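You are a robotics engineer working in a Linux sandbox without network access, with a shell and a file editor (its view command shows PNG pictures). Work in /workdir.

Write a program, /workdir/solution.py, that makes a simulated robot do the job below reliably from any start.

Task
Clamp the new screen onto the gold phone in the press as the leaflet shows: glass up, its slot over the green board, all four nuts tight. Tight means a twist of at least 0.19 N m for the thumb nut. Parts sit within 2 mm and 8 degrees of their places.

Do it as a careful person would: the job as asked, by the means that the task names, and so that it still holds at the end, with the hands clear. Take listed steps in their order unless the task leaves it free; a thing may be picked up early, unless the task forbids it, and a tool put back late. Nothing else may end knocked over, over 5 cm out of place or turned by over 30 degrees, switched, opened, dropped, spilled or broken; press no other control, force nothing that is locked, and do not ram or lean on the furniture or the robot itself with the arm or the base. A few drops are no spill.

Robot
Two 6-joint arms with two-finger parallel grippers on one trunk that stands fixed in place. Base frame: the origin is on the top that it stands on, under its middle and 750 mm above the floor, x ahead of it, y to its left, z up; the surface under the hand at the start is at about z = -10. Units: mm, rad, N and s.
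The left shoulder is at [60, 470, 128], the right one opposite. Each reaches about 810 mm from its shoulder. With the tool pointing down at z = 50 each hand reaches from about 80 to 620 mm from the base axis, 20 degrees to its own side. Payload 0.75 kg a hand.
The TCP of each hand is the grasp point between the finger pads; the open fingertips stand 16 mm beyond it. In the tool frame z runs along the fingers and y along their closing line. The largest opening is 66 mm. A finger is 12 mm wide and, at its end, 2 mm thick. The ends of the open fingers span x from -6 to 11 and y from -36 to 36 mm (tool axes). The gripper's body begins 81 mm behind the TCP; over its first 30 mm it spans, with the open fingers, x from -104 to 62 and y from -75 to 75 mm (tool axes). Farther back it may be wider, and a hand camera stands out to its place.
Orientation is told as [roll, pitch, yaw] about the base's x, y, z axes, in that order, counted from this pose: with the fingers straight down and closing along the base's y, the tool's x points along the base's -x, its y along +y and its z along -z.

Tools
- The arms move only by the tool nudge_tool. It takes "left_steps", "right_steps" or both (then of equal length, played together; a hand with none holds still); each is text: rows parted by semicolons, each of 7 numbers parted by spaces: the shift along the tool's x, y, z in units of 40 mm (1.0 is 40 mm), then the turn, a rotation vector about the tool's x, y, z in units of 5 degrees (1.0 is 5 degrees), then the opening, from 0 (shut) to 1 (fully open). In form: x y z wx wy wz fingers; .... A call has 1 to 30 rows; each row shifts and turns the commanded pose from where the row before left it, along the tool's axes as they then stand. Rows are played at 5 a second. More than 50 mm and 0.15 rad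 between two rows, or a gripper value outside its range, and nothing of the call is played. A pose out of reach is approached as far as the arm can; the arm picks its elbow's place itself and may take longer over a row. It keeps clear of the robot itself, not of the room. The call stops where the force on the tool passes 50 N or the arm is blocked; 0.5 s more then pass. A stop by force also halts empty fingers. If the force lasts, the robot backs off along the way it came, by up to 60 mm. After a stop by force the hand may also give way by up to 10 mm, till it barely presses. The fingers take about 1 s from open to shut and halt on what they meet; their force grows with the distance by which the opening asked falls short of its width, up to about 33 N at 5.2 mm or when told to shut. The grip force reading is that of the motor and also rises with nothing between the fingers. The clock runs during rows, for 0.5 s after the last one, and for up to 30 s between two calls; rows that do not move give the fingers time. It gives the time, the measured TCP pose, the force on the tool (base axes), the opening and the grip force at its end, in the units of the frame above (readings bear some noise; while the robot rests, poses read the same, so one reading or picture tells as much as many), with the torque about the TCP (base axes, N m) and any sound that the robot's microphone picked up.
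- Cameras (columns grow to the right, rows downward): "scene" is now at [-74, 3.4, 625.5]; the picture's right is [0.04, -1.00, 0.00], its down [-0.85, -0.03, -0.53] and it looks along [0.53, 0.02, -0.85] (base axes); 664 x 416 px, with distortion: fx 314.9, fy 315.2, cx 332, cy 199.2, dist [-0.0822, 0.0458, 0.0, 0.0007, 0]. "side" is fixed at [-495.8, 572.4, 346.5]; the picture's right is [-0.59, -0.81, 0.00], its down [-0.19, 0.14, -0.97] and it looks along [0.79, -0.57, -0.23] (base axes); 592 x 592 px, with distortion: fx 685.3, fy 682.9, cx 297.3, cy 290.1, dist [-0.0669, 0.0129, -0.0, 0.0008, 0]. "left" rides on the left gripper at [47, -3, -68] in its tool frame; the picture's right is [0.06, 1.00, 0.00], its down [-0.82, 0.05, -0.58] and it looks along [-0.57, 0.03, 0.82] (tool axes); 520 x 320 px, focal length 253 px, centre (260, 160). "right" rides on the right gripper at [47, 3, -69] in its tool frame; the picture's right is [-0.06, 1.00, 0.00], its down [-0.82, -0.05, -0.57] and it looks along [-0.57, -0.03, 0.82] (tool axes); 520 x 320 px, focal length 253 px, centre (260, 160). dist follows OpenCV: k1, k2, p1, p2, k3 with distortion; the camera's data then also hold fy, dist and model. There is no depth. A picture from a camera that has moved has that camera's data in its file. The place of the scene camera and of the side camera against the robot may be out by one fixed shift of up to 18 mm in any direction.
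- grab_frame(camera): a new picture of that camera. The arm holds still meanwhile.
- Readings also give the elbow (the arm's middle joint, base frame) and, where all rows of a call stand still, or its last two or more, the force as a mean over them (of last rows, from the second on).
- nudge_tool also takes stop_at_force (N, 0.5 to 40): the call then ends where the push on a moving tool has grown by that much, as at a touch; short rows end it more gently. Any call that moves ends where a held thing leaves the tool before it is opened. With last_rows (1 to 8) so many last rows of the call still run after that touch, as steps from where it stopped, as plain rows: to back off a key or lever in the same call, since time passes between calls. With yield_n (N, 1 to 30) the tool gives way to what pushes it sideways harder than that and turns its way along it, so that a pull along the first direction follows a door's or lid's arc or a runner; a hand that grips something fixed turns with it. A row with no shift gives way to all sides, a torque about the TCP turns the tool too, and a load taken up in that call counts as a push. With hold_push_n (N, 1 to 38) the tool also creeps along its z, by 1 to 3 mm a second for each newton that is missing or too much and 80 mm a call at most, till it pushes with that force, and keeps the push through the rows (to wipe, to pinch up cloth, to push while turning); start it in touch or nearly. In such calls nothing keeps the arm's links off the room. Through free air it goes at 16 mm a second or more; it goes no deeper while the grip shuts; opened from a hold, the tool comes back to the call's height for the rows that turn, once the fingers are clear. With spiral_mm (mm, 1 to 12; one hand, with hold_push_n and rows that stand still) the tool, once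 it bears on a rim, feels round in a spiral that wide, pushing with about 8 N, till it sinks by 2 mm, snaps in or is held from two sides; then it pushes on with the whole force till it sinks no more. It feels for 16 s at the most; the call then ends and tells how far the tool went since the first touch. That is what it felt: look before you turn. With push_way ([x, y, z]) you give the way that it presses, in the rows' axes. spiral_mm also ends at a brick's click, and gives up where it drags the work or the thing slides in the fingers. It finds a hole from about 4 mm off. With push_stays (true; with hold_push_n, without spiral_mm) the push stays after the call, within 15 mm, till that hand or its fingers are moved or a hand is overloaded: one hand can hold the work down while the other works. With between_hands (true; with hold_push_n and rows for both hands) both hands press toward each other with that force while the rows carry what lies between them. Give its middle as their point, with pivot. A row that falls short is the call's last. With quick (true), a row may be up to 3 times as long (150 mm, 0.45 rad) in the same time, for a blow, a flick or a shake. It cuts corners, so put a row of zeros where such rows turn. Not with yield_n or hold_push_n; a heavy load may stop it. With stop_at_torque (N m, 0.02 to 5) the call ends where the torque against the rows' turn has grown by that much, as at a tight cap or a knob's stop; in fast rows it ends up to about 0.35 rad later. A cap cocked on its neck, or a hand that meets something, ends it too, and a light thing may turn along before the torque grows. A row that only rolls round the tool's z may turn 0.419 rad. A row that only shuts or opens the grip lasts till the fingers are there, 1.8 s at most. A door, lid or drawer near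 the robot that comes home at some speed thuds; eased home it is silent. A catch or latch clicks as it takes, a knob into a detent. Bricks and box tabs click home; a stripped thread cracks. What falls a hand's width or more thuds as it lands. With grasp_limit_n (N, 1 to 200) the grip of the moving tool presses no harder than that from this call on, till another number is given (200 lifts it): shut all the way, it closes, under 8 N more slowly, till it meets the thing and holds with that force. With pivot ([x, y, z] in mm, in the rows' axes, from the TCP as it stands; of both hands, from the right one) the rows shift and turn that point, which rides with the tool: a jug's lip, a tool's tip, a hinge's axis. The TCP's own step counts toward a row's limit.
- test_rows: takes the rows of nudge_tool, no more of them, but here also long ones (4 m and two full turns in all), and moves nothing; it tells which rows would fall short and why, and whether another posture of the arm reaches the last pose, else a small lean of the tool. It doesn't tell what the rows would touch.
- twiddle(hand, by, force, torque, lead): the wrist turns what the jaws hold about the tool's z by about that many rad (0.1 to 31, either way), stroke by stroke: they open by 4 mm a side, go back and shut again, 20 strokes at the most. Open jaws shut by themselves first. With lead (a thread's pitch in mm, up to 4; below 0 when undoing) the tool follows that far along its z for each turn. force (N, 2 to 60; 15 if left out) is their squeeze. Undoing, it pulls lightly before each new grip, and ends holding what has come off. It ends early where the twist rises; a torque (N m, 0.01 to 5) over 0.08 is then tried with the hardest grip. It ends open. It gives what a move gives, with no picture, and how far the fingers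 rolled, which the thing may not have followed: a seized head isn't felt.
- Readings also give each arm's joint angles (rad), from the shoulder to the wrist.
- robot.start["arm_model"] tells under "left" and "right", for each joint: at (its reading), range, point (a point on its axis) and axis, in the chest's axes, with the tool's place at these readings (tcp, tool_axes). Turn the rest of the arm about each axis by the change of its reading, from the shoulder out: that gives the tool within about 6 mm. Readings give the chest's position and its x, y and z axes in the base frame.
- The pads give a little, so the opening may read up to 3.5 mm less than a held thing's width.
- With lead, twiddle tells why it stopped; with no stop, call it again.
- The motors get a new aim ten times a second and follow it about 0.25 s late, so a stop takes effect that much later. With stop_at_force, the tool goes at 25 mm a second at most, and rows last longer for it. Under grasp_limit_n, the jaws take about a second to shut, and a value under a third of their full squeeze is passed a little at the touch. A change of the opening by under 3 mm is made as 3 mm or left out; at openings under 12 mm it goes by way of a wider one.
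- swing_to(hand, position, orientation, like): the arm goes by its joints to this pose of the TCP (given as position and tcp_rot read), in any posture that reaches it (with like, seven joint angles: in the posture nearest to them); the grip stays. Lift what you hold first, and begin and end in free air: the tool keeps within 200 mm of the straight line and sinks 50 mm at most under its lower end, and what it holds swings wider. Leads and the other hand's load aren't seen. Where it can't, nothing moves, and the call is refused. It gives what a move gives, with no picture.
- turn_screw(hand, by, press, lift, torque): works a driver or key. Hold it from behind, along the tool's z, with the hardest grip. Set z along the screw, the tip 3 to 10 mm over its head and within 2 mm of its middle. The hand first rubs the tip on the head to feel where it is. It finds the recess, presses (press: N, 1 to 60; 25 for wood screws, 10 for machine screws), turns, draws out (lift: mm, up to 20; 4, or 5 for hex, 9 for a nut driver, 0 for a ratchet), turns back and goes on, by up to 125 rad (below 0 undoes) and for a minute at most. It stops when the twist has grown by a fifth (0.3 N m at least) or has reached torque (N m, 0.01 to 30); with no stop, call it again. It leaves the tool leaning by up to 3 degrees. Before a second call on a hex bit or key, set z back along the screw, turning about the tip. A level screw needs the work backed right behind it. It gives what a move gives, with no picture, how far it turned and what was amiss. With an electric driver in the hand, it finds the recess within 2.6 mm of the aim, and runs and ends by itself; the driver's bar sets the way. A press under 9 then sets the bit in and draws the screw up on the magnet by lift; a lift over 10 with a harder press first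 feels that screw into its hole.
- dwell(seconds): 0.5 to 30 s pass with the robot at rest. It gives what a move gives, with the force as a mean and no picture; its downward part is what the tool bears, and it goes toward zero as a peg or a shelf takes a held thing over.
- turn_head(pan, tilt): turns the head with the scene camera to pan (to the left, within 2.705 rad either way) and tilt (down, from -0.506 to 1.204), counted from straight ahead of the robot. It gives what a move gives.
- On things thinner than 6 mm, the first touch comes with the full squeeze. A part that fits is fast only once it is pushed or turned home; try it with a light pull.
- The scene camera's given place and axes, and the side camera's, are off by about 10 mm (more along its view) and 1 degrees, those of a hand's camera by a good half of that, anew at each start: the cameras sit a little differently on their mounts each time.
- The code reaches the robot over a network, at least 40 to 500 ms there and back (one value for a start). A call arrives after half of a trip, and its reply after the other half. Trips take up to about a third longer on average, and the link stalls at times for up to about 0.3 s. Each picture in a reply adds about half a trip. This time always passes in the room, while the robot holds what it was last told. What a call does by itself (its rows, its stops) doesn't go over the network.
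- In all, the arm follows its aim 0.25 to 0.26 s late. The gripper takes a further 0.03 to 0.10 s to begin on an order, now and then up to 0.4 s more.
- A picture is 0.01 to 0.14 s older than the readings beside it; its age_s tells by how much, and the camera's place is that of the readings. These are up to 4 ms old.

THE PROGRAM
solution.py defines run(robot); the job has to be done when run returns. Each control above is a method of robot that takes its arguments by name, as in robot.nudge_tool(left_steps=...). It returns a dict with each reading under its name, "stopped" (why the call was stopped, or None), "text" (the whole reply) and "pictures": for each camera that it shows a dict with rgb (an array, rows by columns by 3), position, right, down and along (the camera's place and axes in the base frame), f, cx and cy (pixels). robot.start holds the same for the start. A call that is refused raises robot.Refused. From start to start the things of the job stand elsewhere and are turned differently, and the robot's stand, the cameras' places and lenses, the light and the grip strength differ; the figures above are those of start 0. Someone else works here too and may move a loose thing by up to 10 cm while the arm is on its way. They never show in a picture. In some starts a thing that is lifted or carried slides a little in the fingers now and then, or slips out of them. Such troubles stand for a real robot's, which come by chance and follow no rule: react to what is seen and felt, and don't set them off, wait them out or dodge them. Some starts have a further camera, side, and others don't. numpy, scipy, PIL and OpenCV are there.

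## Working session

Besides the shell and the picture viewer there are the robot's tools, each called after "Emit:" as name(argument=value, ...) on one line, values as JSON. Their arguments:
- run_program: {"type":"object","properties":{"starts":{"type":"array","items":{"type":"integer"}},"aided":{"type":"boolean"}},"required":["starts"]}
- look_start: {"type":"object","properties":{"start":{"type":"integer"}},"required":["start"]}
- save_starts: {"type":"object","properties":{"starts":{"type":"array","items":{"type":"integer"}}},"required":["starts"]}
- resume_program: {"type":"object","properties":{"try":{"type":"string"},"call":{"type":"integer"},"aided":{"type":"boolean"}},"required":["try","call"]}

Start 0 reads:
clock: 0.0
left_position: [420.8, 281.9, 207.6]
left_tcp_rot: [0.01, 0.019, -0.003]
left_wrist_force: [-0.9, 0.1, -0.5]
left_wrist_torque: [-0.02, 0.01, -0.01]
left_width: 66.0
left_grasp_force: 0.1
left_joint angles: [0.48, 0.176, 0.0, 1.414, 0.0, 1.574, 0.476]
left_elbow: [158.9, 419.1, 413.1]
right_position: [345.8, -58.1, 205.3]
right_tcp_rot: [-0.019, 0.014, 0.01]
right_wrist_force: [0.6, -0.6, 0.6]
right_wrist_torque: [-0.03, 0.02, -0.02]
right_width: 66.0
right_grasp_force: 0.0
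right_joint angles: [0.965, 0.569, 0.0, 0.812, 0.002, 1.785, 0.953]
right_elbow: [181.1, -296.1, 349.1]
chest position: [0.1, 0.0, 127.9]
chest axes: [[1.0, -0.0004, 0.0], [0.0004, 1.0, 0.0], [0.0, 0.0, 1.0]]
head pan, tilt: [0.04, 1.016]
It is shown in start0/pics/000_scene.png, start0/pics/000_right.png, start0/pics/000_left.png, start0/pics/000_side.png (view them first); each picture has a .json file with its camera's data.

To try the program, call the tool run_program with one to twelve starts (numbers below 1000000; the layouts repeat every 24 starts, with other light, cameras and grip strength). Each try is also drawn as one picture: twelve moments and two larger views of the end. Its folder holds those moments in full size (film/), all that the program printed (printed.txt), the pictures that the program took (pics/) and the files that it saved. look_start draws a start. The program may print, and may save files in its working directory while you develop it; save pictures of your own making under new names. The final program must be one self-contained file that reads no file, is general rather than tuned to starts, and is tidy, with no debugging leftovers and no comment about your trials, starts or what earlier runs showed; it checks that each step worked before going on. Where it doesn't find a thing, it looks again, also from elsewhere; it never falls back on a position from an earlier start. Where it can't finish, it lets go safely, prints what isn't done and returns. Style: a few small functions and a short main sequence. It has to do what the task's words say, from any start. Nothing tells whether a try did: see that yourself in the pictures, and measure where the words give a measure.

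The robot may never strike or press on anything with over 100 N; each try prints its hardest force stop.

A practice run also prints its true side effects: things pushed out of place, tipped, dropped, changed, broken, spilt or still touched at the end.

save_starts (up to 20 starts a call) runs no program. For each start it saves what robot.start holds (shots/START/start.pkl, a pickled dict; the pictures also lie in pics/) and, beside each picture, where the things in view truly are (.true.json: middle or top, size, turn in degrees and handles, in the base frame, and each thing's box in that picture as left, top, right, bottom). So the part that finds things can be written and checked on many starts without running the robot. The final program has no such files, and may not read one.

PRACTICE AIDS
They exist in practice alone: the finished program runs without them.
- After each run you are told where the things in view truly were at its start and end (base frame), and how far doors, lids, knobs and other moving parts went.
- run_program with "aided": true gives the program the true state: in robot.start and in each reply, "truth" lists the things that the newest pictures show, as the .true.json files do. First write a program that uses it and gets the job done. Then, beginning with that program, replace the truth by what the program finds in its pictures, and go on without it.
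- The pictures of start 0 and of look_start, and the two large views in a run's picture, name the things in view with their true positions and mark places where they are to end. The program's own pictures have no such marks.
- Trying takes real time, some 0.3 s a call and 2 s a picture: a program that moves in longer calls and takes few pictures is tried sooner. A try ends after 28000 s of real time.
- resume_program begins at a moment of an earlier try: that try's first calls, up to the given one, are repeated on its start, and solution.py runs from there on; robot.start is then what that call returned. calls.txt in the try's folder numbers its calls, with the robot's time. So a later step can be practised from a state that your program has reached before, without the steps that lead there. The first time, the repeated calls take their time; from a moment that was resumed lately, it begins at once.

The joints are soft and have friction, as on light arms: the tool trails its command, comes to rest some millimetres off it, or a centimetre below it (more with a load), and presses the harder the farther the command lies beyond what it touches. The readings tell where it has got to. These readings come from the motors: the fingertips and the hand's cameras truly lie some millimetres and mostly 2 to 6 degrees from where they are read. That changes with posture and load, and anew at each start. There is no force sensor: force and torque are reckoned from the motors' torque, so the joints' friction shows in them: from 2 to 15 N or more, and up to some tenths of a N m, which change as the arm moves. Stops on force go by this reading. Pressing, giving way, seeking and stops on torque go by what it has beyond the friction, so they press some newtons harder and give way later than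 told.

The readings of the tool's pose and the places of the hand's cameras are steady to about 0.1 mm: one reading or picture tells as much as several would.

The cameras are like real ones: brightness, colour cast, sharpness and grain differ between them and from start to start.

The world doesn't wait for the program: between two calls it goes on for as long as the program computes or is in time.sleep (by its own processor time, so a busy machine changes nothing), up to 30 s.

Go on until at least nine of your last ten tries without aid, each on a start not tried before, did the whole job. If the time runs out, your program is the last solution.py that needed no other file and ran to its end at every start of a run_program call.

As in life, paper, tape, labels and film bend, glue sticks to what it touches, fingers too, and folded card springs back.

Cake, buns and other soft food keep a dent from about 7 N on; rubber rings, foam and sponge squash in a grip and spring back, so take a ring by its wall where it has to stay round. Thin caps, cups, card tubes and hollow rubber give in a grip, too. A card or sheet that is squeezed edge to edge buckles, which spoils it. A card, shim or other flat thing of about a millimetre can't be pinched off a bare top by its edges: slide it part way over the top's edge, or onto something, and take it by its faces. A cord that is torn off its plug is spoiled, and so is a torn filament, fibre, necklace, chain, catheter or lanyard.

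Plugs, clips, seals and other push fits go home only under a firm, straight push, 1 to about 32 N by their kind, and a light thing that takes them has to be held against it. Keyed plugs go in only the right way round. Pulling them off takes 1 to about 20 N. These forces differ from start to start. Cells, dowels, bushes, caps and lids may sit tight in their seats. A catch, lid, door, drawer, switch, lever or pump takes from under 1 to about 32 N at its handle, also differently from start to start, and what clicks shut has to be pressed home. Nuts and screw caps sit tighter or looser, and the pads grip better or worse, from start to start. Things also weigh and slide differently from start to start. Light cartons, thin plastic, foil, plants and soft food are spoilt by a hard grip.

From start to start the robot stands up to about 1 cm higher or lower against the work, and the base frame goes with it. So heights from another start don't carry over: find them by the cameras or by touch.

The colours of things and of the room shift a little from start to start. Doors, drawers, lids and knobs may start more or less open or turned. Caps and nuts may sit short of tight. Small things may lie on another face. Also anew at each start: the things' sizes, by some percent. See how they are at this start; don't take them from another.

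```bash
cd /workdir; ls -laR . | head -50; cat start0/pics/*.json | head -200; nproc; free -g
```

```text
.:
total 16
drwxr-xr-x  4 agent agent 4096 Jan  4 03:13 .
drwxr-xr-x 22 root  root  4096 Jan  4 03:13 ..
drwxr-xr-x  2 agent agent 4096 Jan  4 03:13 pics
drwxr-xr-x  3 agent agent 4096 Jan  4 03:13 start0

./pics:
total 8
drwxr-xr-x 2 agent agent 4096 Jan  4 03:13 .
drwxr-xr-x 4 agent agent 4096 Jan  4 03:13 ..

./start0:
total 12
drwxr-xr-x 3 agent agent 4096 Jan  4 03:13 .
drwxr-xr-x 4 agent agent 4096 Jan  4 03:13 ..
drwxr-xr-x 2 agent agent 4096 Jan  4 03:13 pics

./start0/pics:
total 1340
drwxr-xr-x 2 agent agent   4096 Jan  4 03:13 .
drwxr-xr-x 3 agent agent   4096 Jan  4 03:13 ..
-rw-r--r-- 1 agent agent    193 Jan  1  1970 000_left.json
-rw-r--r-- 1 agent agent 212371 Jan  1  1970 000_left.png
-rw-r--r-- 1 agent agent    195 Jan  1  1970 000_right.json
-rw-r--r-- 1 agent agent 236975 Jan  1  1970 000_right.png
-rw-r--r-- 1 agent agent    266 Jan  1  1970 000_scene.json
-rw-r--r-- 1 agent agent 387666 Jan  1  1970 000_scene.png
-rw-r--r-- 1 agent agent    272 Jan  1  1970 000_side.json
-rw-r--r-- 1 agent agent 507318 Jan  1  1970 000_side.png
{"position": [375.8, 278.6, 277.2], "right": [-0.057, 0.9983, 0.0118], "down": [0.8277, 0.0406, 0.5597], "along": [0.5583, 0.0417, -0.8286], "f": 253.0, "cx": 260.0, "cy": 160.0, "age_s": 0.11}{"position": [300.5, -54.3, 273.6], "right": [0.048, 0.9986, -0.0214], "down": [0.8255, -0.0275, 0.5636], "along": [0.5623, -0.0447, -0.8258], "f": 253.0, "cx": 260.0, "cy": 160.0, "age_s": 0.12}{"position": [-74.0, 3.4, 625.5], "right": [0.0392, -0.9992, 0.0], "down": [-0.8494, -0.0333, -0.5268], "along": [0.5264, 0.0206, -0.85], "f": 314.9, "cx": 332.0, "cy": 199.2, "fy": 315.2, "dist": [-0.0822, 0.0458, 0.0, 0.0007, 0], "model":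 "radial", "age_s": 0.095}{"position": [-495.8, 572.4, 346.5], "right": [-0.5897, -0.8076, 0.0], "down": [-0.1874, 0.1368, -0.9727], "along": [0.7856, -0.5736, -0.232], "f": 685.3, "cx": 297.3, "cy": 290.1, "fy": 682.9, "dist": [-0.0669, 0.0129, -0.0, 0.0008, 0], "model": "radial", "age_s": 0.095}2
               total        used        free      shared  buff/cache   available
Mem:               3           0           3           0           0           3
Swap:              0           0           0
```

View /workdir/start0/pics/000_scene.png

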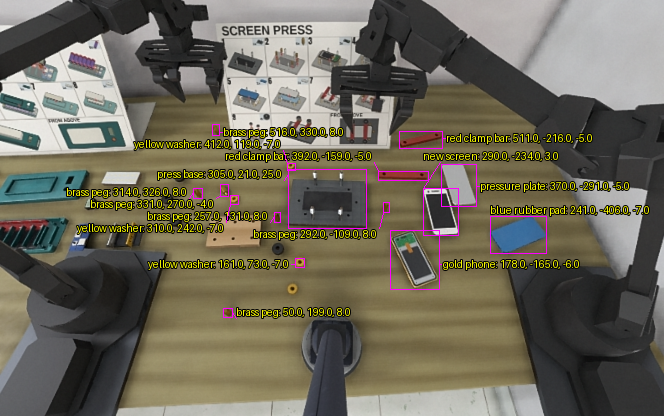

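View /workdir/start0/pics/000_right.png

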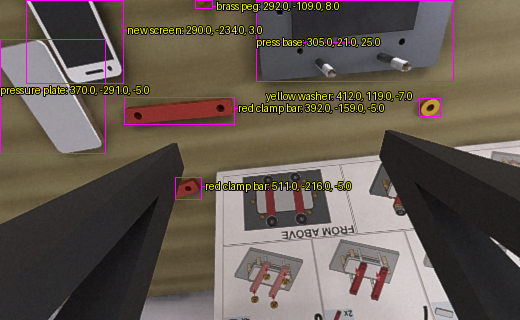

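View /workdir/start0/pics/000_left.png

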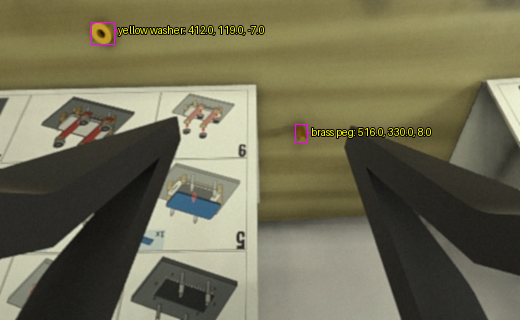

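View /workdir/start0/pics/000_side.png

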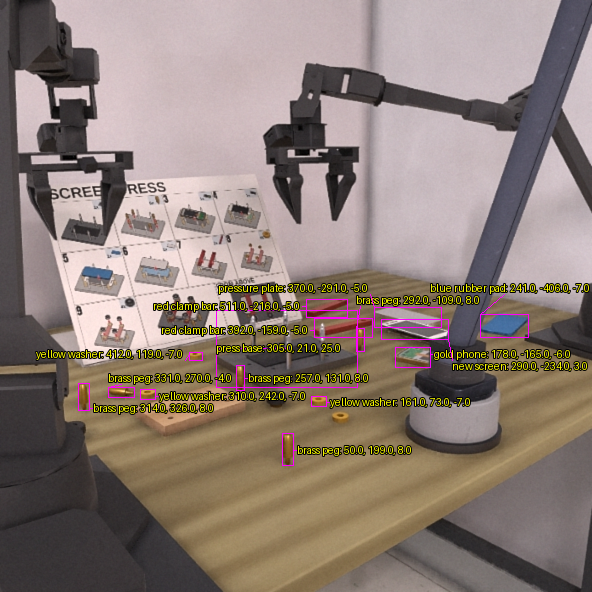

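Emit:
save_starts(starts=[0,1,2,3,4,5,6,7,8,9,10,11])

```text
shots/0: start.pkl, pics/000_scene.true.json, pics/000_right.true.json, pics/000_left.true.json, pics/000_side.true.json
shots/1: start.pkl, pics/000_scene.true.json, pics/000_right.true.json, pics/000_left.true.json, pics/000_side.true.json
shots/2: start.pkl, pics/000_scene.true.json, pics/000_right.true.json, pics/000_left.true.json, pics/000_side.true.json
shots/3: start.pkl, pics/000_scene.true.json, pics/000_right.true.json, pics/000_left.true.json, pics/000_side.true.json
shots/4: start.pkl, pics/000_scene.true.json, pics/000_right.true.json, pics/000_left.true.json, pics/000_side.true.json
shots/5: start.pkl, pics/000_scene.true.json, pics/000_right.true.json, pics/000_left.true.json, pics/000_side.true.json
shots/6: start.pkl, pics/000_scene.true.json, pics/000_right.true.json, pics/000_left.true.json, pics/000_side.true.json
shots/7: start.pkl, pics/000_scene.true.json, pics/000_right.true.json, pics/000_left.true.json, pics/000_side.true.json
shots/8: start.pkl, pics/000_scene.true.json, pics/000_right.true.json, pics/000_left.true.json, pics/000_side.true.json
shots/9: start.pkl, pics/000_scene.true.json, pics/000_right.true.json, pics/000_left.true.json, pics/000_side.true.json
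shots/10: start.pkl, pics/000_scene.true.json, pics/000_right.true.json, pics/000_left.true.json, pics/000_side.true.json
shots/11: start.pkl, pics/000_scene.true.json, pics/000_right.true.json, pics/000_left.true.json, pics/000_side.true.json
```

```bash
cd /workdir; ls -R shots/0; cat shots/0/pics/000_scene.true.json; python3 -c "
import pickle
d=pickle.load(open('shots/0/start.pkl','rb'))
for k,v in d.items():
    if k=='pictures':
        for c,p in v.items(): print(c,{a:(b if a!='rgb' else b.shape) for a,b in p.items()})
    else: print(k,v)
"; python3 --version; pip list 2>/dev/null
```

```text
shots/0:
pics
start.pkl

shots/0/pics:
000_left.json
000_left.png
000_left.true.json
000_right.json
000_right.png
000_right.true.json
000_scene.json
000_scene.png
000_scene.true.json
000_side.json
000_side.png
000_side.true.json
{"time_s": 0.0, "things": [{"name": "press base", "centre": [305.0, 21.0, 25.0], "size": [173.0, 119.0, 69.0], "yaw": -90.0, "tilt": 0, "foot_top_z": [-10.0, 59.0], "box": [288, 169, 366, 228]}, {"name": "brass peg", "centre": [257.0, 131.0, 8.0], "size": [12.0, 12.0, 35.0], "yaw": 27.0, "tilt": 0, "foot_top_z": [-10.0, 25.0], "box": [274, 212, 280, 222]}, {"name": "brass peg", "centre": [331.0, 270.0, -4.0], "size": [12.0, 12.0, 35.0], "yaw": -50.0, "tilt": 90, "foot_top_z": [-12.0, 4.0], "box": [220, 184, 228, 196]}, {"name": "brass peg", "centre": [314.0, 326.0, 8.0], "size": [12.0, 12.0, 35.0], "yaw": 31.0, "tilt": 0, "foot_top_z": [-10.0, 25.0], "box": [193, 188, 202, 198]}, {"name": "brass peg", "centre": [50.0, 199.0, 8.0], "size": [12.0, 12.0, 35.0], "yaw": -168.0, "tilt": 0, "foot_top_z": [-10.0, 25.0], "box": [223, 308, 232, 317]}, {"name": "brass peg", "centre": [516.0, 330.0, 8.0], "size": [12.0, 12.0, 35.0], "yaw": -102.0, "tilt": 0, "foot_top_z":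 [-10.0, 25.0], "box": [212, 124, 219, 135]}, {"name": "brass peg", "centre": [292.0, -109.0, 8.0], "size": [12.0, 12.0, 35.0], "yaw": 102.0, "tilt": 0, "foot_top_z": [-10.0, 25.0], "box": [383, 202, 389, 212]}, {"name": "gold phone", "centre": [178.0, -165.0, -6.0], "size": [119.0, 57.0, 8.0], "yaw": 21.0, "tilt": 0, "foot_top_z": [-10.0, -2.0], "box": [390, 230, 439, 289]}, {"name": "new screen", "centre": [290.0, -234.0, 3.0], "size": [119.0, 56.0, 2.0], "yaw": 5.0, "tilt": 0, "foot_top_z": [2.0, 4.0], "box": [423, 188, 458, 235]}, {"name": "blue rubber pad", "centre": [241.0, -406.0, -7.0], "size": [118.0, 56.0, 6.0], "yaw": -68.0, "tilt": 0, "foot_top_z": [-10.0, -4.0], "box": [490, 216, 546, 253]}, {"name": "pressure plate", "centre": [370.0, -291.0, -5.0], "size": [118.0, 56.0, 10.0], "yaw": 6.0, "tilt": 0, "foot_top_z": [-10.0, 0.0], "box": [441, 164, 476, 206]}, {"name": "red clamp bar", "centre": [511.0, -216.0, -5.0], "size": [17.0, 117.0, 10.0], "yaw": 19.0, "tilt": 0, "foot_top_z": [-10.0, 0.0], "box": [399, 131, 442, 148]}, {"name": "red clamp bar", "centre": [392.0, -159.0, -5.0], "size": [17.0, 117.0, 10.0], "yaw": 0.0, "tilt": 0, "foot_top_z": [-10.0, 0.0], "box": [378, 171, 428, 180]}, {"name": "yellow washer", "centre": [310.0, 242.0, -7.0], "size": [19.0, 19.0, 6.0], "yaw": -84.0, "tilt": 0, "foot_top_z": [-10.0, -4.0], "box": [230, 195, 238, 204]}, {"name": "yellow washer", "centre": [412.0, 119.0, -7.0], "size": [19.0, 19.0, 6.0], "yaw": -171.0, "tilt": 0, "foot_top_z": [-10.0, -4.0], "box": [287, 163, 295, 170]}, {"name": "yellow washer", "centre": [161.0, 73.0, -7.0], "size": [19.0, 19.0, 6.0], "yaw": -8.0, "tilt": 0, "foot_top_z": [-10.0, -4.0], "box": [295, 258, 304, 267]}]}stopped None
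text clock: 0.0
left_position: [420.8, 281.9, 207.6]
left_tcp_rot: [0.01, 0.019, -0.003]
left_wrist_force: [-0.9, 0.1, -0.5]
left_wrist_torque: [-0.02, 0.01, -0.01]
left_width: 66.0
left_grasp_force: 0.1
left_joint angles: [0.48, 0.176, 0.0, 1.414, 0.0, 1.574, 0.476]
left_elbow: [158.9, 419.1, 413.1]
right_position: [345.8, -58.1, 205.3]
right_tcp_rot: [-0.019, 0.014, 0.01]
right_wrist_force: [0.6, -0.6, 0.6]
right_wrist_torque: [-0.03, 0.02, -0.02]
right_width: 66.0
right_grasp_force: 0.0
right_joint angles: [0.965, 0.569, 0.0, 0.812, 0.002, 1.785, 0.953]
right_elbow: [181.1, -296.1, 349.1]
chest position: [0.1, 0.0, 127.9]
chest axes: [[1.0, -0.0004, 0.0], [0.0004, 1.0, 0.0], [0.0, 0.0, 1.0]]
head pan, tilt: [0.04, 1.016]
clock 0.0
left_position [420.8, 281.9, 207.6]
left_tcp_rot [0.01, 0.019, -0.003]
left_wrist_force [-0.9, 0.1, -0.5]
left_wrist_torque [-0.02, 0.01, -0.01]
left_width 66.0
left_grasp_force 0.1
left_joint angles [0.48, 0.176, 0.0, 1.414, 0.0, 1.574, 0.476]
left_elbow [158.9, 419.1, 413.1]
right_position [345.8, -58.1, 205.3]
right_tcp_rot [-0.019, 0.014, 0.01]
right_wrist_force [0.6, -0.6, 0.6]
right_wrist_torque [-0.03, 0.02, -0.02]
right_width 66.0
right_grasp_force 0.0
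right_joint angles [0.965, 0.569, 0.0, 0.812, 0.002, 1.785, 0.953]
right_elbow [181.1, -296.1, 349.1]
chest position [0.1, 0.0, 127.9]
chest axes [[1.0, -0.0004, 0.0], [0.0004, 1.0, 0.0], [0.0, 0.0, 1.0]]
head pan, tilt [0.04, 1.016]
scene {'position': array([-74. ,   3.4, 625.5]), 'right': array([ 0.0392, -0.9992,  0.    ]), 'down': array([-0.8494, -0.0333, -0.5268]), 'along': array([ 0.5264,  0.0206, -0.85  ]), 'f': 314.9, 'cx': 332.0, 'cy': 199.2, 'fy': 315.2, 'dist': array([-0.0822,  0.0458,  0.    ,  0.0007,  0.    ]), 'model': 'radial', 'age_s': 0.095, 'rgb': (416, 664, 3)}
right {'position': array([300.5, -54.3, 273.6]), 'right': array([ 0.048 ,  0.9986, -0.0214]), 'down': array([ 0.8255, -0.0275,  0.5636]), 'along': array([ 0.5623, -0.0447, -0.8258]), 'f': 253.0, 'cx': 260.0, 'cy': 160.0, 'age_s': 0.12, 'rgb': (320, 520, 3)}
left {'position': array([375.8, 278.6, 277.2]), 'right': array([-0.057 ,  0.9983,  0.0118]), 'down': array([0.8277, 0.0406, 0.5597]), 'along': array([ 0.5583,  0.0417, -0.8286]), 'f': 253.0, 'cx': 260.0, 'cy': 160.0, 'age_s': 0.11, 'rgb': (320, 520, 3)}
side {'position': array([-495.8,  572.4,  346.5]), 'right': array([-0.5897, -0.8076,  0.    ]), 'down': array([-0.1874,  0.1368, -0.9727]), 'along': array([ 0.7856, -0.5736, -0.232 ]), 'f': 685.3, 'cx': 297.3, 'cy': 290.1, 'fy': 682.9, 'dist': array([-0.0669,  0.0129, -0.    ,  0.0008,  0.    ]), 'model': 'radial', 'age_s': 0.095, 'rgb': (592, 592, 3)}
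arm_model {'left': {'at': [0.48049, 0.17558, 0.0, 1.41441, -0.00035, 1.57411, 0.47682], 'range': [[-3.05433, 3.05433], [-1.81514, 1.22173], [0.0, 0.0], [0.03491, 3.10669], [-3.05433, 3.05433], [-1.8326, 2.19911], [-3.05433, 3.05433]], 'point': [[60.0, 470.0, -48.0], [60.0, 470.0, 0.0], [60.0, 470.0, 0.0], [158.5, 418.7, 285.0], [335.8, 326.2, 281.2], [424.4, 280.0, 279.3], [422.4, 281.1, 174.6]], 'axis': [[0.0, 0.0, -1.0], [0.4622, 0.8868, 0.0], [0.0, 0.0, 0.0], [0.4622, 0.8868, 0.0], [-0.8866, 0.4622, 0.0191], [0.4622, 0.8868, 0.0003], [0.0197, -0.0106, 0.9997]], 'slides': [False, False, False, False, False, False, False], 'tcp': [420.6, 282.1, 79.6], 'tool_axes': [[-0.9998, 0.0027, 0.019], [0.0029, 0.9999, 0.0106], [-0.0189, 0.0106, -0.9998]]}, 'right': {'at': [0.96429, 0.5695, 0.0, 0.81228, 0.00087, 1.78512, 0.95225], 'range': [[-3.05433, 3.05433], [-1.81514, 1.22173], [0.0, 0.0], [0.03491, 3.10669], [-3.05433, 3.05433], [-1.8326, 2.19911], [-3.05433, 3.05433]], 'point': [[60.0, -470.0, -48.0], [60.0, -470.0, 0.0], [60.0, -470.0, 0.0], [180.8, -295.9, 220.6], [292.7, -134.5, 258.2], [348.7, -53.8, 277.0], [347.1, -55.9, 172.3]], 'axis': [[0.0, 0.0, 1.0], [-0.8217, 0.57, 0.0], [0.0, 0.0, 0.0], [-0.8217, 0.57, 0.0], [0.5598, 0.807, 0.188], [-0.8218, 0.5698, 0.0009], [-0.0151, -0.0202, -0.9997]], 'slides': [False, False, False, False, False, False, False], 'tcp': [345.8, -57.8, 77.3], 'tool_axes': [[-0.9998, -0.0113, 0.0145], [-0.0116, 0.9997, -0.0201], [-0.0143, -0.0202, -0.9997]]}}
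Python 3.13.15
```

Emit:
save_starts(starts=[12,13,14,15,16,17,18,19,20,21,22,23])

```text
shots/12: start.pkl, pics/000_scene.true.json, pics/000_right.true.json, pics/000_left.true.json, pics/000_side.true.json
shots/13: start.pkl, pics/000_scene.true.json, pics/000_right.true.json, pics/000_left.true.json, pics/000_side.true.json
shots/14: start.pkl, pics/000_scene.true.json, pics/000_right.true.json, pics/000_left.true.json, pics/000_side.true.json
shots/15: start.pkl, pics/000_scene.true.json, pics/000_right.true.json, pics/000_left.true.json, pics/000_side.true.json
shots/16: start.pkl, pics/000_scene.true.json, pics/000_right.true.json, pics/000_left.true.json, pics/000_side.true.json
shots/17: start.pkl, pics/000_scene.true.json, pics/000_right.true.json, pics/000_left.true.json, pics/000_side.true.json
shots/18: start.pkl, pics/000_scene.true.json, pics/000_right.true.json, pics/000_left.true.json, pics/000_side.true.json
shots/19: start.pkl, pics/000_scene.true.json, pics/000_right.true.json, pics/000_left.true.json, pics/000_side.true.json
shots/20: start.pkl, pics/000_scene.true.json, pics/000_right.true.json, pics/000_left.true.json, pics/000_side.true.json
shots/21: start.pkl, pics/000_scene.true.json, pics/000_right.true.json, pics/000_left.true.json, pics/000_side.true.json
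shots/22: start.pkl, pics/000_scene.true.json, pics/000_right.true.json, pics/000_left.true.json, pics/000_side.true.json
shots/23: start.pkl, pics/000_scene.true.json, pics/000_right.true.json, pics/000_left.true.json, pics/000_side.true.json
```

```bash
cd /workdir; mkdir -p v; python3 -c "
import cv2, numpy as np
for s in [0]:
    im=cv2.imread(f'shots/{s}/pics/000_scene.png')
    cv2.imwrite('v/a.png',cv2.resize(im,None,fx=2.5,fy=2.5,interpolation=cv2.INTER_CUBIC))
ims=[cv2.imread(f'shots/{s}/pics/000_scene.png') for s in range(24)]
for k in range(4):
    g=np.vstack([np.hstack(ims[k*6+r*2:k*6+r*2+2]) for r in range(3)])
    cv2.imwrite(f'v/g{k}.png',g)
print(cv2.__version__, np.__version__)
import scipy; print(scipy.__version__)
"; which gcc g++ cc; python3 -c "import matplotlib" ; python3 -c "import torch"; python3 -c "import sklearn"; python3 -c "import mujoco"
```

```text
4.12.0 2.3.5
1.16.1which: no gcc in (/usr/local/sbin:/usr/local/bin:/usr/sbin:/usr/bin:/sbin:/bin)
which: no g++ in (/usr/local/sbin:/usr/local/bin:/usr/sbin:/usr/bin:/sbin:/bin)
which: no cc in (/usr/local/sbin:/usr/local/bin:/usr/sbin:/usr/bin:/sbin:/bin)
Traceback (most recent call last):
  File "<string>", line 1, in <module>
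    import matplotlib
ModuleNotFoundError: No module named 'matplotlib'
Traceback (most recent call last):
  File "<string>", line 1, in <module>
    import torch
ModuleNotFoundError: No module named 'torch'
Traceback (most recent call last):
  File "<string>", line 1, in <module>
    import sklearn
ModuleNotFoundError: No module named 'sklearn'
```

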